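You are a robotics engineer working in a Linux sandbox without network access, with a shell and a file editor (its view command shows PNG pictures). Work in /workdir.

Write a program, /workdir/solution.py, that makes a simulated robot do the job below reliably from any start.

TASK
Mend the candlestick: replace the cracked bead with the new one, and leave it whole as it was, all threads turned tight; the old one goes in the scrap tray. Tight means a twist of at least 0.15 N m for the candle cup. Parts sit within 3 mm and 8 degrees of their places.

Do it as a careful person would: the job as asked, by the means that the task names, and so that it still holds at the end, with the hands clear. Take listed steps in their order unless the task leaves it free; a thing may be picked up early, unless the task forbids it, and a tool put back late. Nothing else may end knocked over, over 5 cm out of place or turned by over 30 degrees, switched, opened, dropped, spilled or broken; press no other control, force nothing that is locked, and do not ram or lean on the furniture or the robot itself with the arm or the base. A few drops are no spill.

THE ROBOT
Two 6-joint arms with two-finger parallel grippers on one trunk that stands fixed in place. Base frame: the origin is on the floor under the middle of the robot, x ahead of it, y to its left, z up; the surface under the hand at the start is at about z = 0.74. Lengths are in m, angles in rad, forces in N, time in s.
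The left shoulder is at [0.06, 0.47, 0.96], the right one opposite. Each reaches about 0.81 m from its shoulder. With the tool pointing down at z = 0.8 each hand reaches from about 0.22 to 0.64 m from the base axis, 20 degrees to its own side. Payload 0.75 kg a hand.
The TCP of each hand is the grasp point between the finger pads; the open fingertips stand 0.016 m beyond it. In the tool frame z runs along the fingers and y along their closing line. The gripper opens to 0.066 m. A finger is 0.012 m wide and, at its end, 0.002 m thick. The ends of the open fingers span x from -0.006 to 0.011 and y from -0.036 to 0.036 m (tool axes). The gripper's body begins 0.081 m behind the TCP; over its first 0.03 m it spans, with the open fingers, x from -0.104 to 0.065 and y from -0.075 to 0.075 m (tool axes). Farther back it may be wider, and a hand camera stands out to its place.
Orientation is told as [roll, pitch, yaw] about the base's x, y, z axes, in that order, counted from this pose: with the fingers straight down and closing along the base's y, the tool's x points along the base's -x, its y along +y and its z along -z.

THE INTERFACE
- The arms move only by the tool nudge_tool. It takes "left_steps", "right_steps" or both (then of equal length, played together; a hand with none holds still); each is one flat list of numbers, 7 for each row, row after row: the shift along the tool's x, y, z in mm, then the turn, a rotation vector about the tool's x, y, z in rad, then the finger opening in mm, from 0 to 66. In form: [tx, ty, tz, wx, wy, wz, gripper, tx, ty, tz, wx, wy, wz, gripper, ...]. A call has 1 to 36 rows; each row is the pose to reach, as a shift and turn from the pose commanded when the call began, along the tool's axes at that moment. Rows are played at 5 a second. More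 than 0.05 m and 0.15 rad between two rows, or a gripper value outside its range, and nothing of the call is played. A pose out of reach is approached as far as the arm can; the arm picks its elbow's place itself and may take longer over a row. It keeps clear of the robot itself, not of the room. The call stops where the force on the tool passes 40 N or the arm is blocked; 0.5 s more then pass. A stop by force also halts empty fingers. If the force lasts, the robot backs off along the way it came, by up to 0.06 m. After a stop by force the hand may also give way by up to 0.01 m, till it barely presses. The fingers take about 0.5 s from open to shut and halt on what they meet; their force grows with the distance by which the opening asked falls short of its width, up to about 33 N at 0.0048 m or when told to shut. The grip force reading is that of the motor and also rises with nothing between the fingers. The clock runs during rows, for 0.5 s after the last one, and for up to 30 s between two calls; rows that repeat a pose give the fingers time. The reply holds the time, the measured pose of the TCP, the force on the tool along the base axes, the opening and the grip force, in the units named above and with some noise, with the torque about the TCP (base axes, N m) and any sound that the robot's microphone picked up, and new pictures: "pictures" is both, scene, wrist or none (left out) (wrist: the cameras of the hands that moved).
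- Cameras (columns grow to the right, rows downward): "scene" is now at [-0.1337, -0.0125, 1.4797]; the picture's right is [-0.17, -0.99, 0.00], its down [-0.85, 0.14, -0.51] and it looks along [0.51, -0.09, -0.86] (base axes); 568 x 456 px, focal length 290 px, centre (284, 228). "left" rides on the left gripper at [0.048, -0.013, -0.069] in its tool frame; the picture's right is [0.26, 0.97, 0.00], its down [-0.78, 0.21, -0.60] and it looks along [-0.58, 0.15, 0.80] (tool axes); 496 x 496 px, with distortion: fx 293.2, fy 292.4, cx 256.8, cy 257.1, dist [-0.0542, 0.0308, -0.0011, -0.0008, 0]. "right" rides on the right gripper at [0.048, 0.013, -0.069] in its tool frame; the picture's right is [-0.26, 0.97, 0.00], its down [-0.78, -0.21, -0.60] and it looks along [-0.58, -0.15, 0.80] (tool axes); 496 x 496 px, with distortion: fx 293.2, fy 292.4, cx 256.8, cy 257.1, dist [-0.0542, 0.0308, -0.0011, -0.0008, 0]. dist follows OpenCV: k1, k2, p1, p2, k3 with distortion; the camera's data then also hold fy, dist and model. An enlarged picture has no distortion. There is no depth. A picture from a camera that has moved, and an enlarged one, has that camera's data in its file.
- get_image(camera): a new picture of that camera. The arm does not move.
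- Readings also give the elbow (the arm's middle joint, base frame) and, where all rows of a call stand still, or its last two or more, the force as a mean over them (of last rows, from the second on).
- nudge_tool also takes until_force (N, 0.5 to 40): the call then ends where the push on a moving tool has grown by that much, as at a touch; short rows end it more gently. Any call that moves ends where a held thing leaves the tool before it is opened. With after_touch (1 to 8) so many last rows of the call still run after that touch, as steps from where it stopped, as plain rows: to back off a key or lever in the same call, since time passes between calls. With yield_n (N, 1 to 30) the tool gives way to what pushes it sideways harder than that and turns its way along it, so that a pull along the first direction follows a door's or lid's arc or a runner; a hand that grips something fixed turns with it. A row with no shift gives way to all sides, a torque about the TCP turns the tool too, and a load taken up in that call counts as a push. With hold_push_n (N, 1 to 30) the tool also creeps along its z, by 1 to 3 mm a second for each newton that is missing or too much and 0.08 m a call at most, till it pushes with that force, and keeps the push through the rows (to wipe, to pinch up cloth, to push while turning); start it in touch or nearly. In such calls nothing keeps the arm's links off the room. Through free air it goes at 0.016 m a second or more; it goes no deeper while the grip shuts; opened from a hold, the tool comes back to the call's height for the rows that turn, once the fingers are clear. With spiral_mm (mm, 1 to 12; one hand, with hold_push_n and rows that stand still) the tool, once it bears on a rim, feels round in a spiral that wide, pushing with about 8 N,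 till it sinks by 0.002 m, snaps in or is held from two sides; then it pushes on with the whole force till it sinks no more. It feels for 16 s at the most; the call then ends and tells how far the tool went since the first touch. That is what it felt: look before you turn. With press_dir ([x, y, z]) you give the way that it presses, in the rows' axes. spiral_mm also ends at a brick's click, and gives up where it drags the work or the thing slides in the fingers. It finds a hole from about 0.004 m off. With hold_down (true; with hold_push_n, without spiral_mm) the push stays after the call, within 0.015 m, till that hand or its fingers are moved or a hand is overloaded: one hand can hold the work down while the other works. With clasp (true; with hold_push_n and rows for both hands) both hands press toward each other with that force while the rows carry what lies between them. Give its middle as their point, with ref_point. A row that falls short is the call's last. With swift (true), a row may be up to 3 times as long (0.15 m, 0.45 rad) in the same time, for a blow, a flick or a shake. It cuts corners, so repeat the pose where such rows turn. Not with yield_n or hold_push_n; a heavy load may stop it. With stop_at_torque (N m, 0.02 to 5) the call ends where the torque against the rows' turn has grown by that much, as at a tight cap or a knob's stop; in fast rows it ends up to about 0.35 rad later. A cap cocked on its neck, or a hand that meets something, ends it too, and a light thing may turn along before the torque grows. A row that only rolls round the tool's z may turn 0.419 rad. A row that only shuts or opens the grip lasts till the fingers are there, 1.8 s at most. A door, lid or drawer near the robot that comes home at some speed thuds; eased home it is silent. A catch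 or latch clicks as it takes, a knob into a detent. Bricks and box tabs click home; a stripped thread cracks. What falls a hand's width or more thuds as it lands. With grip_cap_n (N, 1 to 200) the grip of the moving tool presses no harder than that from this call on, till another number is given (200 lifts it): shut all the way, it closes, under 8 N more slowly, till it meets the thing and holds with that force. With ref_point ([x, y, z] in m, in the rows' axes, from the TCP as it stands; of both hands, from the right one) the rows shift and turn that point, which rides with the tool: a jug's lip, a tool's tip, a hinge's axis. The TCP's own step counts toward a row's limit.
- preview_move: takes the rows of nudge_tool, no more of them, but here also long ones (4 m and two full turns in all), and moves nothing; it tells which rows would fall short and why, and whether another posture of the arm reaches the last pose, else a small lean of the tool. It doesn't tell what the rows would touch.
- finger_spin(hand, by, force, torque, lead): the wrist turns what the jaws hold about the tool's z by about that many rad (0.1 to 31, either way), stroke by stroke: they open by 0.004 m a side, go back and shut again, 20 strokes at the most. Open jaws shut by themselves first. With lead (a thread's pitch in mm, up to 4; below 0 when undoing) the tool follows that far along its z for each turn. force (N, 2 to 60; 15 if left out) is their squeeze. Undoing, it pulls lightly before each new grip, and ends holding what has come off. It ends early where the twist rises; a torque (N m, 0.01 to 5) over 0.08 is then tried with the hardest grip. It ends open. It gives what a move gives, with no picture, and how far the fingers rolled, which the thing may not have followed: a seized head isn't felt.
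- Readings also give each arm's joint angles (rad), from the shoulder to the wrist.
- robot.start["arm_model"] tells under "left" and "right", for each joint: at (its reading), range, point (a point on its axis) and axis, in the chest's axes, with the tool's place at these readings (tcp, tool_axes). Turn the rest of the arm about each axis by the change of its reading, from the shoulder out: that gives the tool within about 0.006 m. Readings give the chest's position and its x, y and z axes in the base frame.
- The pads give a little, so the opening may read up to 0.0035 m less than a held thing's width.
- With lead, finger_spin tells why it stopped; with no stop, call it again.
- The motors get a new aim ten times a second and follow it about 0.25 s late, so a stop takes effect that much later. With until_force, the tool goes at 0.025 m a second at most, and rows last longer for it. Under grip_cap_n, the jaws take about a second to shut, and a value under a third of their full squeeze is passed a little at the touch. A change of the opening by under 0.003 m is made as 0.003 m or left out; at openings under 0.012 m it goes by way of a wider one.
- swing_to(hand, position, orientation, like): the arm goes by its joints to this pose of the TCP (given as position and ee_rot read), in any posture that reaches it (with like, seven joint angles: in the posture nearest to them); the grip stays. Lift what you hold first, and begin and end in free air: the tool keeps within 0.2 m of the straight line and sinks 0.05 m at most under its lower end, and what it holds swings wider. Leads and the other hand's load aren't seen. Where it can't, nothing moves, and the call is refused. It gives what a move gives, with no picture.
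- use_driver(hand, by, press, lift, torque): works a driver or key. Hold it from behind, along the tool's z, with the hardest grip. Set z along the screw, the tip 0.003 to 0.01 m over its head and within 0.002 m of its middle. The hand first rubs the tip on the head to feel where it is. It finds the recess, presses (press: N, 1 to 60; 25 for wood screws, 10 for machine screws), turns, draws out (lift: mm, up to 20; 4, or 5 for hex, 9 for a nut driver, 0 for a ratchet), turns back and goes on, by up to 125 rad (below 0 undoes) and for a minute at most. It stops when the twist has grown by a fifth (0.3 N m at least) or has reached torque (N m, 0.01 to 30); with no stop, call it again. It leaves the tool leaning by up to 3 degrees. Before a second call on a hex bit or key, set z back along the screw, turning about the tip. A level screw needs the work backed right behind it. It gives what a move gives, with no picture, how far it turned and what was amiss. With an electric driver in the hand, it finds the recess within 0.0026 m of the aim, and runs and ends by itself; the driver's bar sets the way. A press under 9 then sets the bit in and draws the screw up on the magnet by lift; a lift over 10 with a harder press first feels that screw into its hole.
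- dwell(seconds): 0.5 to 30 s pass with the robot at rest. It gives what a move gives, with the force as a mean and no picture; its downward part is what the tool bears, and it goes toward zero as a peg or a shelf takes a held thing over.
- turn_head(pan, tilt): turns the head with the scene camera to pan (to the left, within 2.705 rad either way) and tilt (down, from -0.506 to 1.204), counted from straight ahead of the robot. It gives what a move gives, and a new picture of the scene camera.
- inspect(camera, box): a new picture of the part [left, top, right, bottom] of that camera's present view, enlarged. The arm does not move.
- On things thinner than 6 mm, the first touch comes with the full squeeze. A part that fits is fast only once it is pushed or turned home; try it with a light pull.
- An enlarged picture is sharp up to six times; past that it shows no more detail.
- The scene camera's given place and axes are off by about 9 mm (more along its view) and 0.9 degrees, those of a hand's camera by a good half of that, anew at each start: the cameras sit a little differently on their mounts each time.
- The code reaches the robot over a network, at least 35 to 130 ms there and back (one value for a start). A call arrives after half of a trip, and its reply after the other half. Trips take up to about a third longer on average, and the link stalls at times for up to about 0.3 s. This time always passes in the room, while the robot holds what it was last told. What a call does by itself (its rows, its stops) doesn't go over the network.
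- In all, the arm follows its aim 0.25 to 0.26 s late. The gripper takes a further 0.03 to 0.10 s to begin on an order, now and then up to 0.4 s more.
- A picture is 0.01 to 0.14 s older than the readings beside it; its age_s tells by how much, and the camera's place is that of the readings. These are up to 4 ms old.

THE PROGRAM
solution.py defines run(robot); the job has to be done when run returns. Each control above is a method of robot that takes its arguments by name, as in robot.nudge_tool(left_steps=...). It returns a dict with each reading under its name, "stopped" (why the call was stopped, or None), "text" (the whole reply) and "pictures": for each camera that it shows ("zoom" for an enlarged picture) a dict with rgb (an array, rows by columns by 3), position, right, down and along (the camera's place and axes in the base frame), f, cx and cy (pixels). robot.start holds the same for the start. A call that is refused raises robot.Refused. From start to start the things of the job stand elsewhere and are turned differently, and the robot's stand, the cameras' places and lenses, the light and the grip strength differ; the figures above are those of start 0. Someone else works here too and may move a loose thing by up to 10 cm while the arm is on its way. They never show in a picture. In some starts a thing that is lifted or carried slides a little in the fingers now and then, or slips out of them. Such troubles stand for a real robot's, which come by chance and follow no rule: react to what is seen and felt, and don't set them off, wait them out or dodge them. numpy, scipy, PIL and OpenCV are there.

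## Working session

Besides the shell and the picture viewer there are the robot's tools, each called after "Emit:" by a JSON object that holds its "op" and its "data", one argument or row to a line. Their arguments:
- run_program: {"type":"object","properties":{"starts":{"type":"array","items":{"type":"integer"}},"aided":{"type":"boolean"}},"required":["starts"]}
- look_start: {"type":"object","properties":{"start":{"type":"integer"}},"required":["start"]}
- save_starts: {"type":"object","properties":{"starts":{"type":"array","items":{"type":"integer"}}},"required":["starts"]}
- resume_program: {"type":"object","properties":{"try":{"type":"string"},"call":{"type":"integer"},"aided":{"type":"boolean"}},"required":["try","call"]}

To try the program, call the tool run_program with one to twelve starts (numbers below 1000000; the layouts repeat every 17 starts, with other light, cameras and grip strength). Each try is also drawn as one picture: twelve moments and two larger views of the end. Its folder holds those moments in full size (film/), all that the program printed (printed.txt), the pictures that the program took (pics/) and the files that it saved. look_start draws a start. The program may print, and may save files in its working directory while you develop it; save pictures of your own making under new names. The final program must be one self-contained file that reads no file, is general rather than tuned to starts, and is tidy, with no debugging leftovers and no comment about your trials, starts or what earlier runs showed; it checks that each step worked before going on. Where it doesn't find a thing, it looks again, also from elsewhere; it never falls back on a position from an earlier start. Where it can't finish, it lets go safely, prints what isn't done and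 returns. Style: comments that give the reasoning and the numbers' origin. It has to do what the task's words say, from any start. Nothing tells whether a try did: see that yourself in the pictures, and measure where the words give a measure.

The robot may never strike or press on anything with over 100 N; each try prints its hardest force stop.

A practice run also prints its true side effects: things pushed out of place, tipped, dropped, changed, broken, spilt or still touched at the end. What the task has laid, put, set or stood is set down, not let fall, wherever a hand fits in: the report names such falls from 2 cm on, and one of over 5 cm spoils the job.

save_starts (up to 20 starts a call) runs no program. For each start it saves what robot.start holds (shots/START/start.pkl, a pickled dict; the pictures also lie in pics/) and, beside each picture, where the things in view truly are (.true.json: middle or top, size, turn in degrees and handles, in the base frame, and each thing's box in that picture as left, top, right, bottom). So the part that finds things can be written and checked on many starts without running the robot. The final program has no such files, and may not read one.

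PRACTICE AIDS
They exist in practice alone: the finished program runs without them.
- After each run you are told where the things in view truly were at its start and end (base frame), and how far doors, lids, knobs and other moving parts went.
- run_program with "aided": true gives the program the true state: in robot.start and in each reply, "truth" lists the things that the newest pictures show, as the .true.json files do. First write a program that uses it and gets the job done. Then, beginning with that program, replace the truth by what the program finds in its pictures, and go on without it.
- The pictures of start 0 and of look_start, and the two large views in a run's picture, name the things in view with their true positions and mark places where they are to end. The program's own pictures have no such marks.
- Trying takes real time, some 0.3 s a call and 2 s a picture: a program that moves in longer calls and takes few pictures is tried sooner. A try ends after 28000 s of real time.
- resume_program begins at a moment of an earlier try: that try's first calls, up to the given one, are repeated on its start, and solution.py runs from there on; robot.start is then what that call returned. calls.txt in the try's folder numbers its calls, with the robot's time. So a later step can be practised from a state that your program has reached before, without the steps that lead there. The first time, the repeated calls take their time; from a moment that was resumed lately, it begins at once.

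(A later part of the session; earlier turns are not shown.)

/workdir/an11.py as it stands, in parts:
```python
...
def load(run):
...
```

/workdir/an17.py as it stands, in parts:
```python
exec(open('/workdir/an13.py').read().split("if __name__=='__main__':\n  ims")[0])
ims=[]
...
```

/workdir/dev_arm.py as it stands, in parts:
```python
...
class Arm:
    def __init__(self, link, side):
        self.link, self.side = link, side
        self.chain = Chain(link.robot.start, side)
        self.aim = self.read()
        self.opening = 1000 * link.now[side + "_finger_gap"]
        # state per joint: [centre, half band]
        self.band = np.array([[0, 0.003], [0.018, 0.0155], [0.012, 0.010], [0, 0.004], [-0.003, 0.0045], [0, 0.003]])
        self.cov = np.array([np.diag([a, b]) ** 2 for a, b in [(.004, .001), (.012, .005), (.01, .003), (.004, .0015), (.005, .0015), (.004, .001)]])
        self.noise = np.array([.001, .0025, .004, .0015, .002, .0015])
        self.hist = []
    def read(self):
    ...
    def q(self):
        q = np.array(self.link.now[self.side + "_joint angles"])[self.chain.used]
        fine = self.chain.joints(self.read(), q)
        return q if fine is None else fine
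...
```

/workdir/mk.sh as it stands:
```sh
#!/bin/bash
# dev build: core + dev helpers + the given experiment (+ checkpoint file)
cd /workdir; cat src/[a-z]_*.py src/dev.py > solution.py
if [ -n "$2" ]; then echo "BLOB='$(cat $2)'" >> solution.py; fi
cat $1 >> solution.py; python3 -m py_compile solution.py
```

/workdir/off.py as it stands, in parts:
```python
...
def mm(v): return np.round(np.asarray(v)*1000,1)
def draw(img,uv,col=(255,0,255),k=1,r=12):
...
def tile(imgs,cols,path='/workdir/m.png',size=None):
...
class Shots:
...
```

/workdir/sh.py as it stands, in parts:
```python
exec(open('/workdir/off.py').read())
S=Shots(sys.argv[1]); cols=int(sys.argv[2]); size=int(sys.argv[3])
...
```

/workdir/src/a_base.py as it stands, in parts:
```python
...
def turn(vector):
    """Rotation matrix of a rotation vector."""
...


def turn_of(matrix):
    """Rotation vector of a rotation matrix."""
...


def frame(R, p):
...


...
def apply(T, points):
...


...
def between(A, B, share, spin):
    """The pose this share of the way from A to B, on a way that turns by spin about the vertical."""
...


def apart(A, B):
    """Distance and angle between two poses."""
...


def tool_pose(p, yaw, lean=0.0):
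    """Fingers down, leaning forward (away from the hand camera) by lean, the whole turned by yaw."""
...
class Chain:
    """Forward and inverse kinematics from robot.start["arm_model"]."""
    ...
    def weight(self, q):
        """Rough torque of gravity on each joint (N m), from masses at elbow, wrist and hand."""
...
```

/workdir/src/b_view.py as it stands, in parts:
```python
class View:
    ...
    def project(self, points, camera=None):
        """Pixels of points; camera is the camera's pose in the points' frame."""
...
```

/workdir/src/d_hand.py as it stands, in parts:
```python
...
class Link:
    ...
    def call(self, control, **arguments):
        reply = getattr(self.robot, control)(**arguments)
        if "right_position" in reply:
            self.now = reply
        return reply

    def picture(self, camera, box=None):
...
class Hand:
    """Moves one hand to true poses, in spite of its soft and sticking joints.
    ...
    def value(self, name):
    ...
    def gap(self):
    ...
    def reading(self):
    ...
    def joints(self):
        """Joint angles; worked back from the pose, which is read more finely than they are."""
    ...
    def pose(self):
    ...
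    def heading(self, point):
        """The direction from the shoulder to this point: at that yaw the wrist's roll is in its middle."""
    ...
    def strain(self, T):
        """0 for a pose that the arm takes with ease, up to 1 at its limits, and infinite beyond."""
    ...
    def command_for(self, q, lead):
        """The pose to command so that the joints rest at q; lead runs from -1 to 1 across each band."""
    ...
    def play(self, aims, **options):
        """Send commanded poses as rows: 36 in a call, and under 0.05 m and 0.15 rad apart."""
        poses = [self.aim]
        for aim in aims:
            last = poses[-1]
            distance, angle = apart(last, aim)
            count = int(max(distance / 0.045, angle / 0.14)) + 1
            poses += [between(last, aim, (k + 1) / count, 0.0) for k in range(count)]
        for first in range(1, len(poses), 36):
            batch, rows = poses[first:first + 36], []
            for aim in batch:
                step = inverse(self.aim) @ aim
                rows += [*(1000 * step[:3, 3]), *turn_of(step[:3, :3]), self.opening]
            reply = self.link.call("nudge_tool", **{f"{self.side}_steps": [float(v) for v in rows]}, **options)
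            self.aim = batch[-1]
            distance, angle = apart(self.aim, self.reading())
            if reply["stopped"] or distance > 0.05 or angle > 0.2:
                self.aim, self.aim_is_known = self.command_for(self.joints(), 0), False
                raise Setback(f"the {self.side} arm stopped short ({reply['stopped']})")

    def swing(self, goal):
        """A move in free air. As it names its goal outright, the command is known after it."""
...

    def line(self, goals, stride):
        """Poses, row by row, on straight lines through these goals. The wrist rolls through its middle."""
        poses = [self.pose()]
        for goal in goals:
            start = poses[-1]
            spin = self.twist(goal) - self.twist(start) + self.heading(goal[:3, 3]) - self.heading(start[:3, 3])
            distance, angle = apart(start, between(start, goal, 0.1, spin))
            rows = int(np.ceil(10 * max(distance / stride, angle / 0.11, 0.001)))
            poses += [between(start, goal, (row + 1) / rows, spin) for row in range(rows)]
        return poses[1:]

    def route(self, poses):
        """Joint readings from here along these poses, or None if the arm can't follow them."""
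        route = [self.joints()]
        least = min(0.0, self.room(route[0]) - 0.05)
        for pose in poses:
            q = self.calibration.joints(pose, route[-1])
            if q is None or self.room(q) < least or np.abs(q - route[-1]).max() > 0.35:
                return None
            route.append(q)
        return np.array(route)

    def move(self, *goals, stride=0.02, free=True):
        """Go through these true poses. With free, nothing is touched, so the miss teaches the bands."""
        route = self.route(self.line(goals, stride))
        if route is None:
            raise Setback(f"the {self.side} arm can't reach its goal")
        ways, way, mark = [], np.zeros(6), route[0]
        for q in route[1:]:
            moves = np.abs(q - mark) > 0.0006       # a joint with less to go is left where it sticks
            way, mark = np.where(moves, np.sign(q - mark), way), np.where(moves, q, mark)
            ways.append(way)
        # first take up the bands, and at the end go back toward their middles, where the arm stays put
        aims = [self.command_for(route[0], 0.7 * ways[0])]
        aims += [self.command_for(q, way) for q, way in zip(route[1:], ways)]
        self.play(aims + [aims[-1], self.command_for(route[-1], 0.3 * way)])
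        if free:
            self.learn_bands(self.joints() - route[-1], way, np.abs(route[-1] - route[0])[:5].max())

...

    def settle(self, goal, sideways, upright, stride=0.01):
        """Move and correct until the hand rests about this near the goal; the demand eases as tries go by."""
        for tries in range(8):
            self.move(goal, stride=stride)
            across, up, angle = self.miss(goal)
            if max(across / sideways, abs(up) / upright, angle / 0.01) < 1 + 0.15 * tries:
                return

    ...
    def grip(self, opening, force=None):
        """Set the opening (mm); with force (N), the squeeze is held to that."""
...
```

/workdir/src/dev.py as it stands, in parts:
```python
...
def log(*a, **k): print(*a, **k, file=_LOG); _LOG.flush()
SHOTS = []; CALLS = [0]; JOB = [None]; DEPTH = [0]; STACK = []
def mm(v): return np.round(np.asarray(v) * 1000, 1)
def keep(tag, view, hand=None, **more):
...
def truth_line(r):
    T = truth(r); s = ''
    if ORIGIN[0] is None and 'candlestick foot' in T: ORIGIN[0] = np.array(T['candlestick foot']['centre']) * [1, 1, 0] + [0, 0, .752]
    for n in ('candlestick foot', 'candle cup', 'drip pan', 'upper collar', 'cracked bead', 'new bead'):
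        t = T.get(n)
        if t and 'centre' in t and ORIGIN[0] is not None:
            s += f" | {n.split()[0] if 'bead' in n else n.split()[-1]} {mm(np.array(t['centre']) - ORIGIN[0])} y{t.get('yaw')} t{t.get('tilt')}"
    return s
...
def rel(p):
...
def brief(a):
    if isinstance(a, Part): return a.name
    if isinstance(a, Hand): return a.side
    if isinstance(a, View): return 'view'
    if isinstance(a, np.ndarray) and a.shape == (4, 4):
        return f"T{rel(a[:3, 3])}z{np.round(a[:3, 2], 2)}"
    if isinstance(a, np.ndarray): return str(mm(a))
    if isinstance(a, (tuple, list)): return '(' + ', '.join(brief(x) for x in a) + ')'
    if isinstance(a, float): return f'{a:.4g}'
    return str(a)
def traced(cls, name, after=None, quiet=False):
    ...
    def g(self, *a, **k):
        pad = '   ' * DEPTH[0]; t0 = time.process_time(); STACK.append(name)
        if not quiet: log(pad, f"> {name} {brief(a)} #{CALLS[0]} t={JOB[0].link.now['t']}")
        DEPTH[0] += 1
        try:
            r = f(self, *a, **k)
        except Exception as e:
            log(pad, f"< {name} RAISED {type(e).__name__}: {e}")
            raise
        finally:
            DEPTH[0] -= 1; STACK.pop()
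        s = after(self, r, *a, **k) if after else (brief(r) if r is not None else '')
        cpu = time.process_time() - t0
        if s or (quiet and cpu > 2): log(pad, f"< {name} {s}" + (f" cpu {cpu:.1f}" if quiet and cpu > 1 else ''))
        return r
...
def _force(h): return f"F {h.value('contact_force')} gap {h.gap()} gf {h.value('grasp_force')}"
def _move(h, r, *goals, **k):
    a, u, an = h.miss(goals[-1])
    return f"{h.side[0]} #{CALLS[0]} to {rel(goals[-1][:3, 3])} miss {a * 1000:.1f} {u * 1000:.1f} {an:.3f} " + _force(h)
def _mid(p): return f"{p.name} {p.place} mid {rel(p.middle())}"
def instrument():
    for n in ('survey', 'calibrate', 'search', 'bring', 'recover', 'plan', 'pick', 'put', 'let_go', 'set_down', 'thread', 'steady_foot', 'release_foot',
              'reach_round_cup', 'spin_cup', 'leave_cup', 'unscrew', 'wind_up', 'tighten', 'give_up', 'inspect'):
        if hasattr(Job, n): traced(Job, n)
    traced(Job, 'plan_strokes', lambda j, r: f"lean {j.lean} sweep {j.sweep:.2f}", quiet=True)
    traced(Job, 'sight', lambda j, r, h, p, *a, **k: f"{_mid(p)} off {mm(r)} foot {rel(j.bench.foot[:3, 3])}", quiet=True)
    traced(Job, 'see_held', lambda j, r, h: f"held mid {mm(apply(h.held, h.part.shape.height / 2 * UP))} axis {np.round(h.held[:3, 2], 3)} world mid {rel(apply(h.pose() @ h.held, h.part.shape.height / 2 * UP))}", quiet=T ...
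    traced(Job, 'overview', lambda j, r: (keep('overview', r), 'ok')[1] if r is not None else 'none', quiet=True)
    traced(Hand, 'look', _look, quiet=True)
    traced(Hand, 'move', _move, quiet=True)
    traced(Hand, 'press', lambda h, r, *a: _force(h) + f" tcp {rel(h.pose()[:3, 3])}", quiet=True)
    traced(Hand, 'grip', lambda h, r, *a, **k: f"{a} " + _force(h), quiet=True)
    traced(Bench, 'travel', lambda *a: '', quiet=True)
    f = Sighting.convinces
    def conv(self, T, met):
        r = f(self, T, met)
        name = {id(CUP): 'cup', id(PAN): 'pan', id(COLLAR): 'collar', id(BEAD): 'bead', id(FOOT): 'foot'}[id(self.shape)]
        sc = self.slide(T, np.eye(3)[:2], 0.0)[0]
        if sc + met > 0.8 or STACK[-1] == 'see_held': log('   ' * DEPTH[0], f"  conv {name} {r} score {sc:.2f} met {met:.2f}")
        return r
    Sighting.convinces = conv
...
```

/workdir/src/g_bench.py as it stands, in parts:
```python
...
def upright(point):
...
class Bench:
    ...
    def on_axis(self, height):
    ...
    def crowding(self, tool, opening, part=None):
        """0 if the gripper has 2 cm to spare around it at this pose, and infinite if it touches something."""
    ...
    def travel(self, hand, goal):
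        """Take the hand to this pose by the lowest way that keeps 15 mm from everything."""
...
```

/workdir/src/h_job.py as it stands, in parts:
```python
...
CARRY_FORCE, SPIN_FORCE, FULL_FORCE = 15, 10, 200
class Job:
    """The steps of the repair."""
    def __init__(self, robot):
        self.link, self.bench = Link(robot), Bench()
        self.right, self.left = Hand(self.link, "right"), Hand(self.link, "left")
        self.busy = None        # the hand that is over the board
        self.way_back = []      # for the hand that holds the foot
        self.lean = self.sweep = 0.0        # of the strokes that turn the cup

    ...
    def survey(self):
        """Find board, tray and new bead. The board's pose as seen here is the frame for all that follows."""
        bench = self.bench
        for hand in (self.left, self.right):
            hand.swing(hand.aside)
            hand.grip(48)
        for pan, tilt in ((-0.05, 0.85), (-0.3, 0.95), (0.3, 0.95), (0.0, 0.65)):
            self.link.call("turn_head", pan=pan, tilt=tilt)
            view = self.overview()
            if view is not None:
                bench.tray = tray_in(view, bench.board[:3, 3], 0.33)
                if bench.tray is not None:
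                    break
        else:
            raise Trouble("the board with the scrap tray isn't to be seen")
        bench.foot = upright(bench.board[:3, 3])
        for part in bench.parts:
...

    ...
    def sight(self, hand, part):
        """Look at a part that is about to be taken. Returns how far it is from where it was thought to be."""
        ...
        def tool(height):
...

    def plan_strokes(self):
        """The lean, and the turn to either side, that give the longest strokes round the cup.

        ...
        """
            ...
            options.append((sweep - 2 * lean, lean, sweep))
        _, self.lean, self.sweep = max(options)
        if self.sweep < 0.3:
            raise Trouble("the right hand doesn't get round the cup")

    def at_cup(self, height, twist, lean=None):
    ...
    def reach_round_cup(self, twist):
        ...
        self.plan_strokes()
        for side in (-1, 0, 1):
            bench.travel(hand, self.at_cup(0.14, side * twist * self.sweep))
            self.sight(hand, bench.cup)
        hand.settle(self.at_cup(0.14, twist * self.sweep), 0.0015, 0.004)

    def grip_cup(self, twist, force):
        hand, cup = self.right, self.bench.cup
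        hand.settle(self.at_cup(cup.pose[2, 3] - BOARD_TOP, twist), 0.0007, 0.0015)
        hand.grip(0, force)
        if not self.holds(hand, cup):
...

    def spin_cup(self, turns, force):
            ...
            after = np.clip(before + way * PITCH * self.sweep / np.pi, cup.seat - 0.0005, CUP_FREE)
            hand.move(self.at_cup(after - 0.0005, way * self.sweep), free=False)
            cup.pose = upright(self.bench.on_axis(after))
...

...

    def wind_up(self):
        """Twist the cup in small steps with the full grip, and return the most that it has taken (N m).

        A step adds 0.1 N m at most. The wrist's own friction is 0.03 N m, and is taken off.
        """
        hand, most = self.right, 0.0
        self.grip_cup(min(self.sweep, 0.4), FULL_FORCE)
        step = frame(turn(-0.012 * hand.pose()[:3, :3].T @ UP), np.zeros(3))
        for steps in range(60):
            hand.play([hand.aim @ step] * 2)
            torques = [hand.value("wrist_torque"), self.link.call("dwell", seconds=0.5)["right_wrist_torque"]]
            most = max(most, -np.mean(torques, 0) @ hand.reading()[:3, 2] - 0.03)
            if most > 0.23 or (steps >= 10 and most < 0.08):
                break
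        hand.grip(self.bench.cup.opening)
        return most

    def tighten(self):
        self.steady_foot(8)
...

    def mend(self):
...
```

```bash
cd /workdir && python3 - <<'EOF'
p='/workdir/src/d_hand.py'; s=open(p).read()
s=s.replace('''        """Send commanded poses as rows: 36 in a call, and under 0.05 m and 0.15 rad apart."""
        poses = [self.aim]
        for aim in aims:
            last = poses[-1]
            distance, angle = apart(last, aim)
            count = int(max(distance / 0.045, angle / 0.14)) + 1
''','''        """Send commanded poses as rows: 36 in a call, and under 0.05 m and 0.15 rad (swift: 0.45) apart."""
        poses = [self.aim]
        for aim in aims:
            last = poses[-1]
            distance, angle = apart(last, aim)
            count = int(max(distance / 0.045, angle / (0.42 if options.get("swift") else 0.14))) + 1
''')
s=s.replace("def line(self, goals, stride):","def line(self, goals, stride, pace=0.12):")
s=s.replace("rows = int(np.ceil(10 * max(distance / stride, angle / 0.11, 0.001)))","rows = int(np.ceil(10 * max(distance / stride, angle / pace, 0.001)))")
s=s.replace("np.abs(q - route[-1]).max() > 0.35","np.abs(q - route[-1]).max() > 0.4")
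s=s.replace('''    def move(self, *goals, stride=0.02, free=True):
        """Go through these true poses. With free, nothing is touched, so the miss teaches the bands."""
        route = self.route(self.line(goals, stride))
''','''    def move(self, *goals, stride=0.025, pace=0.12, free=True):
        """Go through these true poses, by stride (m) and pace (rad) a row.

        With free, nothing is touched on the way, so the miss at the end teaches the bands.
        """
        route = self.route(self.line(goals, stride, pace))
''')
s=s.replace("self.play(aims + [aims[-1], self.command_for(route[-1], 0.3 * way)])","self.play(aims + [aims[-1], self.command_for(route[-1], 0.3 * way)], swift=pace > 0.14)")
s=s.replace('''    def settle(self, goal, sideways, upright, stride=0.01):''','''    def settle(self, goal, sideways, upright, stride=0.01, pace=0.12):''')
s=s.replace("            self.move(goal, stride=stride)\n","            self.move(goal, stride=stride, pace=pace)\n")
open(p,'w').write(s)

p='/workdir/src/h_job.py'; s=open(p).read()
s=s.replace('''        hand.settle(self.at_cup(cup.pose[2, 3] - BOARD_TOP, twist), 0.0007, 0.0015)
''','''        hand.settle(self.at_cup(cup.pose[2, 3] - BOARD_TOP, twist), 0.0013, 0.002, pace=self.pace)
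''')
s=s.replace("hand.move(self.at_cup(after - 0.0005, way * self.sweep), free=False)","hand.move(self.at_cup(after - 0.0005, way * self.sweep), pace=self.pace, free=False)")
s=s.replace('''        _, self.lean, self.sweep = max(options)
''','''        _, self.lean, self.sweep = max(options)
        self.pace = 0.13 if self.lean else 0.33     # with no lean, only the wrist rolls
''')
s=s.replace("self.lean = self.sweep = 0.0        # of","self.lean = self.sweep = self.pace = 0.0        # of")
s=s.replace('''        for side in (-1, 0, 1):
            bench.travel(hand, self.at_cup(0.14, side * twist * self.sweep))
            self.sight(hand, bench.cup)
        hand.settle(self.at_cup(0.14, twist * self.sweep), 0.0015, 0.004)
''','''        bench.travel(hand, self.at_cup(0.14, 0.0))
        for side in (-1, 0, 1):
            hand.move(self.at_cup(0.14, side * twist * self.sweep), pace=self.pace)
            self.sight(hand, bench.cup)
        hand.settle(self.at_cup(0.14, twist * self.sweep), 0.0015, 0.004)
''')
old=s[s.index("    def wind_up(self):"):s.index("    def tighten(self):")]
new='''    def wind_up(self):
        """Twist the cup in small steps with the full grip, and return the most that it has taken (N m).

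        A step adds 0.1 N m at most. The wrist's own friction is 0.03 N m, and is taken off.
        """
        hand, torques = self.right, [0.0]
        self.grip_cup(min(self.sweep, 0.4), FULL_FORCE)
        step = frame(turn(-0.02 * hand.pose()[:3, :3].T @ UP), np.zeros(3))
        for steps in range(35):
            hand.play([hand.aim @ step])
            torques.append(-np.dot(hand.value("wrist_torque"), hand.reading()[:3, 2]) - 0.03)
            most = np.convolve(torques, [0.5, 0.5]).max()
            if most > 0.24 or (steps >= 8 and most < 0.08):
                break
        hand.grip(self.bench.cup.opening)
        return most

'''
s=s.replace(old,new)
open(p,'w').write(s)

p='/workdir/src/dev.py'; s=open(p).read()
s=s.replace("    traced(Bench, 'travel'","""    traced(Hand, 'play', lambda h, r, *a, **k: f"tq {-np.dot(h.value('wrist_torque'), h.reading()[:3, 2]):.3f} lag {turn_of(h.reading()[:3, :3].T @ h.aim[:3, :3])[2]:.3f} gap {h.gap()} gf {h.value('grasp_force')}" if STACK[-1:] == ['wind_up'] else '', quiet=True)
    traced(Bench, 'travel'""")
s=s.replace("""f"{h.side[0]} #{CALLS[0]} to {rel(goals[-1][:3, 3])} miss {a * 1000:.1f} {u * 1000:.1f} {an:.3f} " + _force(h)""","""f"{h.side[0]} #{CALLS[0]} to {rel(goals[-1][:3, 3])} miss {a * 1000:.1f} {u * 1000:.1f} {an:.3f} " + _force(h) + (f" tq {-np.dot(h.value('wrist_torque'), h.reading()[:3, 2]):.2f}" if 'spin_cup' in STACK else '')""")
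s=s.replace("log(pad, f\"> {name} {brief(a)} #{CALLS[0]} t={JOB[0].link.now['t']}\")","log(pad, f\"> {name} {brief(a)} #{CALLS[0]} t={JOB[0].link.now['t']} r={time.time() - T0:.0f}\")")
s=s.replace("SHOTS = [];","T0 = time.time(); SHOTS = [];")
s=s.replace("        return f\"T{rel(a[:3, 3])}z{np.round(a[:3, 2], 2)}\"","        return f\"T{rel(a[:3, 3])}z{np.round(a[:3, 2], 2)}\" if a[2, 3] > 0.5 else f\"H{mm(a[:3, 3])}z{np.round(a[:3, 2], 2)}\"")
open(p,'w').write(s)
EOF
cat > dry.py <<'EOF'
# kinematic dry run: ideal eyes, joints with bands
exec(open('/workdir/off.py').read())
import time
class Fake:
    class Refused(Exception): pass
    def __init__(s,n):
        s.start=pickle.load(open(f'/workdir/shots/{n}/start.pkl','rb')); s.now=dict(s.start); s.t=0; s.calls=0
        s.ch={h:Chain(s.start,h) for h in ('left','right')}
        s.q={h:s.ch[h].at.copy() for h in s.ch}; s.cq={h:s.q[h].copy() for h in s.ch}; s.cmd={h:s.ch[h].pose(s.q[h]) for h in s.ch}
        s.true={}
        for f in glob.glob(f'/workdir/shots/{n}/**/*.true.json',recursive=True):
            j=json.load(open(f)); j=j if isinstance(j,list) else j.get('things',j.get('truth'))
            for t in j: s.true.setdefault(t['name'],t)
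    def go(s,h,T):
        c=s.ch[h]; q=c.joints(T,s.cq[h])
        if q is None: print('   IK fail',h); return
        s.cq[h]=q; mid=q+Hand.SAG*c.weight(q); s.q[h]=np.clip(s.q[h],mid-Hand.HALF_BAND,mid+Hand.HALF_BAND)
    def reply(s):
        s.calls+=1; s.t+=0.6
        for h,c in s.ch.items():
            T=c.pose(s.q[h]); s.now[h+'_position']=T[:3,3]; s.now[h+'_ee_rot']=Rotation.from_matrix(T[:3,:3]@TOOL_DOWN.T).as_euler('xyz')
            a=np.zeros(7); a[c.used]=s.q[h]; s.now[h+'_joint angles']=a
        s.now['stopped']=None; s.now['t']=s.t; return dict(s.now)
    def nudge_tool(s,left_steps=None,right_steps=None,**k):
        for h,rows in (('left',left_steps),('right',right_steps)):
            if rows is None: continue
            base=s.cmd[h]
            for r in np.reshape(rows,(-1,7)):
                s.cmd[h]=base@frame(turn(r[3:6]),r[:3]/1000); s.go(h,s.cmd[h]); s.t+=0.2; s.now[h+'_finger_gap']=r[6]/1000
        return s.reply()
    def swing_to(s,hand,position,orientation):
        T=frame(Rotation.from_euler('xyz',orientation).as_matrix()@TOOL_DOWN,position); a=s.cmd[hand]
        for k in range(10): s.go(hand,between(a,T,(k+1)/10,0))
        s.cmd[hand]=T; s.t+=2; return s.reply()
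    def dwell(s,seconds): return s.reply()
    def turn_head(s,**k): return s.reply()
class V: sees_board=True
def make(n,verbose=True):
    r=Fake(n); j=Job(r); b=j.bench
    def centre(n): return np.array(r.true[n]['centre'] if 'centre' in r.true[n] else r.true[n]['top'])
    C=centre('candlestick foot' if 'candlestick foot' in r.true else 'cracked bead')*[1,1,0]+BOARD_TOP*UP
    def survey():
        for h in (j.left,j.right): h.swing(h.aside); h.grip(48)
        b.board=upright(C); b.foot=upright(C); b.tray=upright(C+[.06,-.18,0])
        for p in b.parts: p.pose=upright(b.on_axis(p.seat))
        b.new_bead.place=LOOSE; b.new_bead.pose=upright(centre('new bead')*[1,1,0]+BOARD_TOP*UP)
    j.survey=survey
    for h in (j.left,j.right): h.look=lambda board:V(); h.fingers_seen=2
    j.look=lambda h:V(); j.sight=lambda h,p,*a,**k:np.zeros(3); j.see_held=lambda h:V(); j.holds=lambda h,p:True
    b.see_foot=lambda v:0.0; j.wind_up=lambda:0.3
    globals()['tray_in']=lambda *a:None
    return r,j
if __name__=='__main__':
  for n in [int(a) for a in sys.argv[1:]] or range(17):
    r,j=make(n); out=[]; t0=time.time()
    def wrap(name,fmt):
        f=getattr(j,name)
        def g(*a):
            res=f(*a); out.append(fmt(res,*a)); return res
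        setattr(j,name,g)
    wrap('plan',lambda res,p,pl:f"{p.name.split()[0][:3]}{p.name.split()[1][:3]}:{res[0].side[0]}{np.arcsin(-res[1][0,2]):+.1f}")
    wrap('plan_strokes',lambda res:f"[{j.lean} {j.sweep:.1f}]"); wrap('recover',lambda res:'RECOVER')
    try: j.mend(); e='ok'
    except (Trouble,Setback) as x: e=repr(x)
    print(n,e,f"t={r.t:.0f} calls={r.calls} cpu={time.time()-t0:.0f}",' '.join(out),flush=True)
EOF
(python3 dry.py 0 1 2 3 4 5 6 7 8 > d1.txt 2>&1 &) ; python3 dry.py 9 10 11 12 13 14 15 16 > d2.txt 2>&1; sleep 20; cat d1.txt d2.txt
```

```text
0 ok t=669 calls=242 cpu=33 [0.3 1.2] cancup:r+0.2 dripan:r+0.2 uppcol:r+0.2 crabea:r+0.2 newbea:l+0.6 uppcol:r+0.2 dripan:r+0.2 cancup:r+0.2 [0.3 1.2]
1 ok t=482 calls=186 cpu=22 [0.0 2.4] cancup:r-0.0 dripan:r-0.0 uppcol:r-0.0 crabea:r-0.0 newbea:l+0.3 uppcol:r-0.0 dripan:r-0.0 cancup:r-0.0 [0.0 2.4]
2 ok t=482 calls=186 cpu=22 [0.0 2.4] cancup:r-0.0 dripan:r-0.0 uppcol:r-0.0 crabea:r-0.0 newbea:l+0.5 uppcol:r-0.0 dripan:r-0.0 cancup:r-0.0 [0.0 2.4]
3 ok t=670 calls=242 cpu=35 [0.3 1.2] cancup:r+0.2 dripan:r+0.2 uppcol:r+0.2 crabea:r+0.2 newbea:l+0.6 uppcol:r+0.2 dripan:r+0.2 cancup:r+0.2 [0.3 1.2]
4 Trouble("the left hand doesn't get at the foot") t=39 calls=13 cpu=1 
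5 ok t=482 calls=186 cpu=25 [0.0 2.4] cancup:r+0.1 dripan:r-0.0 uppcol:r+0.1 crabea:r+0.1 newbea:l+0.4 uppcol:r+0.1 dripan:r-0.0 cancup:r+0.1 [0.0 2.4]
9 Trouble("the left hand doesn't get at the foot") t=40 calls=13 cpu=1 
10 ok t=482 calls=186 cpu=25 [0.0 2.4] cancup:r+0.1 dripan:r-0.0 uppcol:r+0.1 crabea:r+0.1 newbea:l+0.5 uppcol:r+0.1 dripan:r-0.0 cancup:r+0.1 [0.0 2.4]
11 ok t=482 calls=186 cpu=22 [0.0 2.4] cancup:r-0.0 dripan:r-0.0 uppcol:r-0.0 crabea:r-0.0 newbea:l+0.4 uppcol:r-0.0 dripan:r-0.0 cancup:r-0.0 [0.0 2.4]
12 Trouble("the left hand doesn't get at the foot") t=39 calls=13 cpu=1 
13 ok t=482 calls=186 cpu=26 [0.0 2.4] cancup:r+0.1 dripan:r-0.0 uppcol:r+0.1 crabea:r+0.1 newbea:l+0.4 uppcol:r+0.1 dripan:r-0.0 cancup:r+0.1 [0.0 2.4]
14 ok t=482 calls=186 cpu=23 [0.0 2.4] cancup:r-0.0 dripan:r-0.0 uppcol:r-0.0 crabea:r-0.0 newbea:l+0.3 uppcol:r-0.0 dripan:r-0.0 cancup:r-0.0 [0.0 2.4]
15 ok t=670 calls=242 cpu=36 [0.3 1.2] cancup:r+0.2 dripan:r+0.2 uppcol:r+0.2 crabea:r+0.2 newbea:l+0.6 uppcol:r+0.2 dripan:r+0.2 cancup:r+0.2 [0.3 1.2]
16 Trouble("the left hand doesn't get at the foot") t=39 calls=13 cpu=1 
```

```bash
cd /workdir && cat d1.txt | tail -3; cat > t.py <<'EOF'
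exec(open('/workdir/dry.py').read().split("if __name__")[0])
for n in (1,0,4,6,9,16):
    r,j=make(n); j.survey(); b=j.bench; h=j.left
    print(n, b.foot[:3,3], 'dist',np.linalg.norm((b.foot[:3,3]-h.chain.shoulder)[:2]).round(3), h.chain.range[3:].ravel())
    for lean in (0.85,1.0):
      for twist in (-0.3,0,0.3,0.5,0.7,0.9):
        yaw=h.heading(b.foot[:3,3])+twist
        def tips_at(radius,height):
            slant = tool_pose(b.on_axis(height) - radius * turn(yaw * UP)[:, 0], yaw, lean)
            return slant @ frame(turn(np.pi / 2 * UP), np.zeros(3)) @ upright([-PAD_MIDDLE, 0, -FINGERTIP])
        way=[tips_at(0.11, 0.12), tips_at(0.07, 0.06), tips_at(0.034, 0.022)]
        T=way[2]; chain=h.chain; q=chain.at.copy()
        q[0] += chain.axes[0, 2] * (h.heading(T[:3, 3]) - h.heading(chain.tool[:3, 3])); q[5] += chain.axes[5, 2] * (h.twist(T) - h.twist(chain.tool))
        print('  ',lean,twist,[round(h.strain(p),2) for p in way],[round(b.crowding(p,0),2) for p in way], h.calibration.joints(T,q))
EOF
python3 t.py
```

```text
5 ok t=482 calls=186 cpu=25 [0.0 2.4] cancup:r+0.1 dripan:r-0.0 uppcol:r+0.1 crabea:r+0.1 newbea:l+0.4 uppcol:r+0.1 dripan:r-0.0 cancup:r+0.1 [0.0 2.4]
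6 ok t=472 calls=184 cpu=26 [0.0 2.4] cancup:r+0.1 dripan:r-0.0 uppcol:r+0.1 crabea:r+0.1 newbea:r+0.5 uppcol:r+0.1 dripan:r-0.0 cancup:r+0.1 [0.0 2.4]
7 Trouble("the left hand doesn't get at the foot") t=40 calls=13 cpu=1 
1 [ 0.38  -0.048  0.752] dist 0.609 [-3.0543  3.0543 -1.8326  2.1991 -3.0543  3.0543]
   0.85 -0.3 [inf, inf, inf] [np.float64(0.0), np.float64(0.0), np.float64(1.35)] [ 0.8871  0.6969  1.7761  1.9563  0.3443 -3.8435]
   0.85 0 [inf, inf, inf] [np.float64(0.0), np.float64(0.37), np.float64(1.07)] [ 1.0249  0.6739  1.828   0.0302 -0.2103 -1.5962]
   0.85 0.3 [np.float64(0.41), np.float64(0.48), np.float64(0.56)] [np.float64(0.0), inf, np.float64(1.24)] [ 1.1608  0.7021  1.7643 -1.918   0.3507  0.6707]
   0.85 0.5 [np.float64(0.0), np.float64(0.05), np.float64(0.11)] [np.float64(0.0), inf, np.float64(1.27)] [ 1.2348  0.7488  1.659  -1.5262  0.5179  0.4706]
   0.85 0.7 [0.0, 0.0, np.float64(0.06)] [np.float64(0.0), inf, np.float64(1.08)] [ 1.2899  0.818   1.5061 -1.2703  0.708   0.3816]
   0.85 0.9 [0.0, np.float64(0.04), np.float64(0.23)] [np.float64(0.0), inf, np.float64(1.07)] [ 1.3253  0.9117  1.3034 -1.0883  0.9159  0.3383]
   1.0 -0.3 [inf, inf, inf] [np.float64(0.0), np.float64(0.0), inf] [ 0.8672  0.7323  1.8401  2.3305  0.5284 -4.2307]
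   1.0 0 [inf, inf, inf] [np.float64(0.0), np.float64(0.36), np.float64(1.45)] [ 1.0253  0.7091  1.8981  0.0163 -0.4654 -1.5818]
   1.0 0.3 [np.float64(0.1), np.float64(0.07), np.float64(0.09)] [np.float64(0.0), inf, np.float64(1.23)] [ 1.1811  0.7371  1.8282 -2.2991  0.5297  1.065 ]
   1.0 0.5 [0.0, 0.0, np.float64(0.02)] [np.float64(0.0), inf, np.float64(1.26)] [ 1.2642  0.784   1.713  -1.8571  0.6392  0.8148]
   1.0 0.7 [0.0, 0.0, np.float64(0.11)] [np.float64(0.0), inf, np.float64(1.08)] [ 1.3242  0.8546  1.5465 -1.5244  0.7929  0.6406]
   1.0 0.9 [0.0, np.float64(0.08), np.float64(0.33)] [np.float64(0.0), inf, np.float64(1.07)] [ 1.3612  0.9518  1.3264 -1.2835  0.9812  0.5218]
0 [ 0.48  -0.048  0.752] dist 0.667 [-3.0543  3.0543 -1.8326  2.1991 -3.0543  3.0543]
   0.85 -0.3 [inf, inf, inf] [np.float64(0.0), np.float64(0.0), np.float64(1.13)] [ 0.7749  0.8258  1.4889  1.5061  0.3074 -3.357 ]
   0.85 0 [inf, inf, inf] [np.float64(0.0), np.float64(0.0), np.float64(1.07)] [ 0.8959  0.7989  1.5478  0.0993 -0.0555 -1.6665]
   0.85 0.3 [np.float64(0.44), np.float64(0.6), np.float64(0.69)] [np.float64(0.0), np.float64(0.0), np.float64(1.07)] [ 1.0155  0.8321  1.4751 -1.4756  0.3179  0.1902]
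   0.85 0.5 [np.float64(0.0), np.float64(0.05), np.float64(0.17)] [np.float64(0.0), np.float64(0.0), np.float64(1.07)] [ 1.0819  0.8887  1.3525 -1.2527  0.5301  0.1358]
   0.85 0.7 [0.0, np.float64(0.08), np.float64(0.41)] [np.float64(0.0), np.float64(0.0), np.float64(1.07)] [ 1.1326  0.9771  1.1641 -1.0897  0.7565  0.1152]
   0.85 0.9 [np.float64(0.08), np.float64(0.42), np.float64(0.95)] [np.float64(0.0), np.float64(0.0), np.float64(1.07)] [ 1.1663  1.1118  0.8815 -0.9618  1.0086  0.0905]
   1.0 -0.3 [inf, inf, inf] [np.float64(0.0), np.float64(0.0), np.float64(1.49)] [ 0.758   0.8458  1.5666  2.1108  0.4218 -3.9673]
   1.0 0 [inf, inf, inf] [np.float64(0.0), np.float64(0.0), np.float64(1.13)] [ 0.8962  0.8182  1.631   0.0209 -0.3079 -1.5878]
   1.0 0.3 [np.float64(0.23), np.float64(0.24), np.float64(0.31)] [np.float64(0.0), np.float64(0.0), np.float64(1.07)] [ 1.0328  0.8516  1.5531 -2.0751  0.4259  0.7954]
   1.0 0.5 [0.0, np.float64(0.01), np.float64(0.22)] [np.float64(0.0), np.float64(0.0), np.float64(1.07)] [ 1.1073  0.909   1.422  -1.6516  0.5894  0.5375]
   1.0 0.7 [0.0, np.float64(0.12), np.float64(0.48)] [np.float64(0.0), np.float64(0.0), np.float64(1.07)] [ 1.1627  0.999   1.2219 -1.3669  0.7906  0.385 ]
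   1.0 0.9 [np.float64(0.11), np.float64(0.51), inf] [np.float64(0.0), np.float64(0.0), np.float64(1.07)] [ 1.1983  1.1368  0.925  -1.167   1.0275  0.269 ]
4 [ 0.38  -0.098  0.752] dist 0.652 [-3.0543  3.0543 -1.8326  2.1991 -3.0543  3.0543]
   0.85 -0.3 [inf, inf, inf] [np.float64(0.0), np.float64(0.0), np.float64(1.07)] [ 0.9396  0.7897  1.5683  1.6389  0.3098 -3.4991]
   0.85 0 [inf, inf, inf] [np.float64(0.0), np.float64(0.15), np.float64(1.07)] [ 1.0644  0.7642  1.6245  0.0611 -0.0973 -1.628 ]
   0.85 0.3 [np.float64(0.45), np.float64(0.58), np.float64(0.68)] [np.float64(0.0), inf, np.float64(1.2)] [ 1.1879  0.7957  1.5545 -1.6038  0.3197  0.328 ]
   0.85 0.5 [np.float64(0.0), np.float64(0.05), np.float64(0.1)] [np.float64(0.0), inf, np.float64(1.29)] [ 1.2561  0.8491  1.4379 -1.327   0.5219  0.2259]
   0.85 0.7 [0.0, np.float64(0.03), np.float64(0.27)] [np.float64(0.0), inf, np.float64(1.11)] [ 1.3078  0.9309  1.262  -1.1388  0.739   0.1873]
   0.85 0.9 [np.float64(0.02), np.float64(0.26), np.float64(0.67)] [np.float64(0.0), inf, np.float64(1.07)] [ 1.3419  1.0499  1.0106 -0.9975  0.9768  0.1615]
   1.0 -0.3 [inf, inf, inf] [np.float64(0.0), np.float64(0.0), np.float64(1.07)] [ 0.9221  0.8138  1.6418  2.1822  0.4474 -4.0496]
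   1.0 0 [inf, inf, inf] [np.float64(0.0), np.float64(0.14), np.float64(1.07)] [ 1.0647  0.7877  1.7036  0.0198 -0.3499 -1.5864]
   1.0 0.3 [np.float64(0.19), np.float64(0.19), np.float64(0.25)] [np.float64(0.0), inf, np.float64(1.19)] [ 1.2059  0.8194  1.6283 -2.1465  0.4508  0.8781]
   1.0 0.5 [0.0, np.float64(0.0), np.float64(0.14)] [np.float64(0.0), inf, np.float64(1.28)] [ 1.2824  0.8735  1.5025 -1.7122  0.5994  0.6163]
   1.0 0.7 [0.0, np.float64(0.06), np.float64(0.35)] [np.float64(0.0), inf, np.float64(1.11)] [ 1.3389  0.9572  1.314  -1.4122  0.7878  0.4562]
   1.0 0.9 [np.float64(0.05), np.float64(0.35), np.float64(0.8)] [np.float64(0.0), inf, np.float64(1.07)] [ 1.3749  1.0799  1.0463 -1.2014  1.0101  0.3422]
6 [ 0.48  -0.098  0.752] dist 0.706 [-3.0543  3.0543 -1.8326  2.1991 -3.0543  3.0543]
   0.85 -0.3 [inf, inf, inf] [np.float64(0.0), np.float64(0.0), np.float64(1.07)] [ 0.8285  0.934   1.2564  1.1389  0.3317 -2.9649]
   0.85 0 [inf, inf, inf] [np.float64(0.0), np.float64(0.0), np.float64(1.07)] [ 0.9402  0.9023  1.3242 -0.0814  0.0654 -1.4864]
   0.85 0.3 [np.float64(0.39), np.float64(0.55), np.float64(0.58)] [np.float64(0.0), np.float64(0.0), np.float64(1.07)] [ 1.0506  0.9417  1.2399 -1.1213  0.3451 -0.1904]
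   0.85 0.5 [0.0, np.float64(0.09), np.float64(0.52)] [np.float64(0.0), np.float64(0.0), np.float64(1.07)] [ 1.1127  1.0113  1.0923 -1.0485  0.5762 -0.1132]
   0.85 0.7 [np.float64(0.02), np.float64(0.37), inf] [np.float64(0.0), np.float64(0.0), np.float64(1.07)] [ 1.1606  1.1311  0.8419 -0.9487  0.8326 -0.0967]
   0.85 0.9 [np.float64(0.52), inf, inf] [np.float64(0.0), np.float64(0.0), np.float64(1.07)] None
   1.0 -0.3 [inf, inf, inf] [np.float64(0.0), np.float64(0.0), np.float64(1.07)] [ 0.8133  0.9415  1.3496  1.8565  0.3656 -3.6843]
   1.0 0 [inf, inf, inf] [np.float64(0.0), np.float64(0.0), np.float64(1.07)] [ 0.9405  0.9095  1.4219  0.0322 -0.1898 -1.5999]
   1.0 0.3 [np.float64(0.31), np.float64(0.38), np.float64(0.48)] [np.float64(0.0), np.float64(0.0), np.float64(1.07)] [ 1.0662  0.9485  1.3339 -1.819   0.3729  0.5091]
   1.0 0.5 [0.0, np.float64(0.11), np.float64(0.55)] [np.float64(0.0), np.float64(0.0), np.float64(1.07)] [ 1.1357  1.0179  1.1811 -1.4612  0.5788  0.297 ]
   1.0 0.7 [np.float64(0.03), np.float64(0.4), inf] [np.float64(0.0), np.float64(0.0), np.float64(1.07)] [ 1.1883  1.1354  0.9284 -1.2268  0.8179  0.1683]
   1.0 0.9 [np.float64(0.53), inf, inf] [np.float64(0.0), np.float64(0.0), np.float64(1.07)] [ 1.2229  1.4024  0.3731 -1.0333  1.1416 -0.0297]
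9 [ 0.33  -0.098  0.752] dist 0.629 [-3.0543  3.0543 -1.8326  2.1991 -3.0543  3.0543]
   0.85 -0.3 [inf, inf, inf] [np.float64(0.0), np.float64(0.03), np.float64(1.11)] [ 1.0024  0.7387  1.6822  1.8217  0.3241 -3.6964]
   0.85 0 [inf, inf, inf] [np.float64(0.0), inf, inf] [ 1.1337  0.7148  1.7359  0.0383 -0.159  -1.605 ]
   0.85 0.3 [np.float64(0.43), np.float64(0.54), np.float64(0.63)] [np.float64(0.0), inf, inf] [ 1.2636  0.7443  1.6696 -1.7839  0.3321  0.523 ]
   0.85 0.5 [np.float64(0.0), np.float64(0.06), np.float64(0.11)] [np.float64(0.0), inf, inf] [ 1.3348  0.7937  1.5599 -1.437   0.5163  0.36  ]
   0.85 0.7 [0.0, np.float64(0.0), np.float64(0.13)] [np.float64(0.0), inf, inf] [ 1.3883  0.8679  1.3981 -1.2111  0.7192  0.2934]
   0.85 0.9 [0.0, np.float64(0.11), np.float64(0.39)] [np.float64(0.0), inf, inf] [ 1.4231  0.971   1.1775 -1.0479  0.9399  0.2596]
   1.0 -0.3 [inf, inf, inf] [np.float64(0.0), np.float64(0.03), np.float64(1.55)] [ 0.9836  0.769   1.7501  2.2701  0.4897 -4.155 ]
   1.0 0 [inf, inf, inf] [np.float64(0.0), inf, inf] [ 1.1341  0.7446  1.8097  0.0173 -0.4126 -1.5837]
   1.0 0.3 [np.float64(0.14), np.float64(0.12), np.float64(0.16)] [np.float64(0.0), inf, inf] [ 1.2828  0.774   1.7377 -2.2368  0.4919  0.9863]
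   1.0 0.5 [0.0, 0.0, np.float64(0.07)] [np.float64(0.0), inf, inf] [ 1.3627  0.824   1.6184 -1.7952  0.6188  0.7275]
   1.0 0.7 [0.0, np.float64(0.01), np.float64(0.2)] [np.float64(0.0), inf, inf] [ 1.4211  0.8999  1.4433 -1.4756  0.7883  0.5582]
   1.0 0.9 [np.float64(0.0), np.float64(0.18), np.float64(0.51)] [np.float64(0.0), inf, inf] [ 1.4576  1.0069  1.2053 -1.248   0.9915  0.4425]
16 [ 0.38  -0.148  0.752] dist 0.696 [-3.0543  3.0543 -1.8326  2.1991 -3.0543  3.0543]
   0.85 -0.3 [inf, inf, inf] [np.float64(0.0), np.float64(0.0), np.float64(1.07)] [ 0.9851  0.9037  1.3209  1.2334  0.3204 -3.0661]
   0.85 0 [inf, inf, inf] [np.float64(0.0), np.float64(0.03), np.float64(1.13)] [ 1.099   0.8735  1.3862 -0.1709  0.0323 -1.3967]
   0.85 0.3 [np.float64(0.41), np.float64(0.57), np.float64(0.63)] [np.float64(0.0), inf, np.float64(1.16)] [ 1.2116  0.9109  1.3058 -1.2143  0.3329 -0.0903]
   0.85 0.5 [np.float64(0.0), np.float64(0.05), np.float64(0.4)] [np.float64(0.0), inf, np.float64(1.3)] [ 1.2748  0.9762  1.1667 -1.1035  0.5599 -0.0458]
   0.85 0.7 [np.float64(0.01), np.float64(0.26), np.float64(0.82)] [np.float64(0.0), inf, np.float64(1.15)] [ 1.3234  1.0843  0.9395 -0.9884  0.8067 -0.0361]
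   0.85 0.9 [np.float64(0.34), np.float64(0.97), inf] [np.float64(0.0), inf, np.float64(1.07)] [ 1.3563  1.2942  0.5066 -0.8763  1.1157 -0.0936]
   1.0 -0.3 [inf, inf, inf] [np.float64(0.0), np.float64(0.0), np.float64(1.08)] [ 0.9694  0.9149  1.4092  1.933   0.378  -3.7683]
   1.0 0 [inf, inf, inf] [np.float64(0.0), np.float64(0.03), np.float64(1.13)] [ 1.0993  0.8842  1.4793  0.0286 -0.222  -1.596 ]
   1.0 0.3 [np.float64(0.29), np.float64(0.34), np.float64(0.44)] [np.float64(0.0), inf, np.float64(1.15)] [ 1.2276  0.9214  1.3946 -1.8976  0.3843  0.5956]
   1.0 0.5 [0.0, np.float64(0.07), np.float64(0.44)] [np.float64(0.0), inf, np.float64(1.29)] [ 1.2984  0.987   1.2491 -1.5161  0.5788  0.3654]
   1.0 0.7 [np.float64(0.01), np.float64(0.3), np.float64(0.87)] [np.float64(0.0), inf, np.float64(1.14)] [ 1.3517  1.0949  1.0151 -1.2675  0.807   0.2308]
   1.0 0.9 [np.float64(0.38), inf, inf] [np.float64(0.0), inf, np.float64(1.07)] [ 1.3866  1.2929  0.5985 -1.083   1.0887  0.0857]
```

```bash
cd /workdir && cat > solution.py <<'EOF'
EOF
cat > xa.py <<'EOF'
def body(robot):
    j=Job(robot); L,R=j.left,j.right
    R.swing(R.aside); L.swing(tool_pose([0.3,0.05,1.0],-0.9)); 
    j.link.call('turn_head',pan=0.0,tilt=0.8)
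    def shot(tag):
        v=j.link.picture('scene'); c=v.project(apply(L.pose(),[0,0,-0.09])); h=75
        keep(tag,j.link.picture('scene',[c[0]-h,c[1]-h,c[0]+h,c[1]+h]),L,q=L.joints())
    shot('a')
    for k,(p,yaw,lean,roll) in enumerate([([0.33,-0.08,1.0],-1.57,1.0,0),([0.33,-0.08,1.0],-1.57,1.0,-np.pi/2),([0.33,-0.08,1.0],-1.57,1.0,-np.pi*0.25)]):
        T=tool_pose(p,yaw,lean)@frame(turn(roll*UP),np.zeros(3))
        L.swing(T); L.grip(0 if k else 66); shot(str(k))
EOF
./mk.sh xa.py
```

```text
(no output)
```

Emit:
{"op": "run_program", "data": {
  "starts": [7],
  "aided": true
}}

```text
start 7: the program ran to its end; ended at 13 s after 17 calls; force stops 0; side effects: none; picture: runs/024_start7/film.png
truly, at the start (base frame, m): silver stem middle [0.33, -0.098, 0.791], turned -90.0 degrees; gilt collar middle [0.33, -0.098, 0.81], turned -90.0 degrees; new bead middle [0.418, 0.018, 0.765], turned 95.0 degrees; drip pan middle [0.33, -0.098, 0.855], turned -90.0 degrees; candle cup middle [0.33, -0.098, 0.873], turned -90.0 degrees; cracked bead middle [0.33, -0.098, 0.828], turned -90.0 degrees; candle scrap top [0.39, -0.278, 0.756], turned -90.0 degrees; candlestick foot middle [0.33, -0.098, 0.808], turned -90.0 degrees; scrap tray middle [0.39, -0.278, 0.766], turned -90.0 degrees; repair board middle [0.33, -0.098, 0.75], turned -90.0 degrees; candlestick leaflet middle [0.681, -0.018, 0.873], turned -85.0 degrees
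truly, at the end (base frame, m): silver stem middle [0.33, -0.098, 0.791], turned -90.0 degrees; gilt collar middle [0.33, -0.098, 0.81], turned -90.0 degrees; new bead middle [0.418, 0.018, 0.765], turned 95.0 degrees; drip pan middle [0.33, -0.098, 0.855], turned -90.0 degrees; candle cup middle [0.33, -0.098, 0.873], turned -90.0 degrees; cracked bead middle [0.33, -0.098, 0.828], turned -90.0 degrees; candle scrap top [0.39, -0.278, 0.756], turned -90.0 degrees; candlestick foot middle [0.33, -0.098, 0.808], turned -90.0 degrees; repair board middle [0.33, -0.098, 0.75], turned -90.0 degrees; scrap tray middle [0.39, -0.278, 0.766], turned -90.0 degrees; candlestick leaflet middle [0.681, -0.018, 0.873], turned -85.0 degrees
```

```bash
cd /workdir && cat > t.py <<'EOF'
exec(open('/workdir/off.py').read())
S=Shots(24); ims=[]
for k in range(len(S)):
    v=S[k]; T=v.meta['tool']; im=(255*(v.rgb/255)**0.5).astype(np.uint8)
    for z,c in ((-.081,(255,0,255)),(-.111,(0,255,255))):
        P=v.project(apply(T,[[-.104,-.075,z],[.065,-.075,z],[.065,.075,z],[-.104,.075,z]])); cv2.polylines(im,[P.astype(np.int32)],True,c,1)
    draw(im,v.project(apply(T,[[0,0,-z] for z in np.arange(0,0.21,0.05)])),(255,255,0),r=40)
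    draw(im,v.project(apply(T,[[.048,-.013,-.069]])),(255,0,0),r=50)
    ims.append(im); print(v.meta['q'])
tile(ims,2,size=600)
EOF
python3 t.py; cat runs/024_start7/log.txt
```

```text
[1.0507 0.4826 1.138  0.0009 1.5602 0.1509]
[ 0.9577  0.4805  1.4569  1.0327  0.6017 -1.3102]
[0.9568 0.4787 1.4573 1.0285 0.6034 0.2636]
[ 0.9567  0.478   1.4572  1.0275  0.6026 -0.5207]
 < grip (66,) F [3.0, -4.0, -1.9] gap 0.0659 gf 0.0
 < grip (0,) F [2.8, -4.5, -1.5] gap 0.0 gf 25.3
 < grip (0,) F [3.2, -3.6, -0.4] gap 0.0 gf 25.5
END 17 12.9 real 27 cpu 1
```

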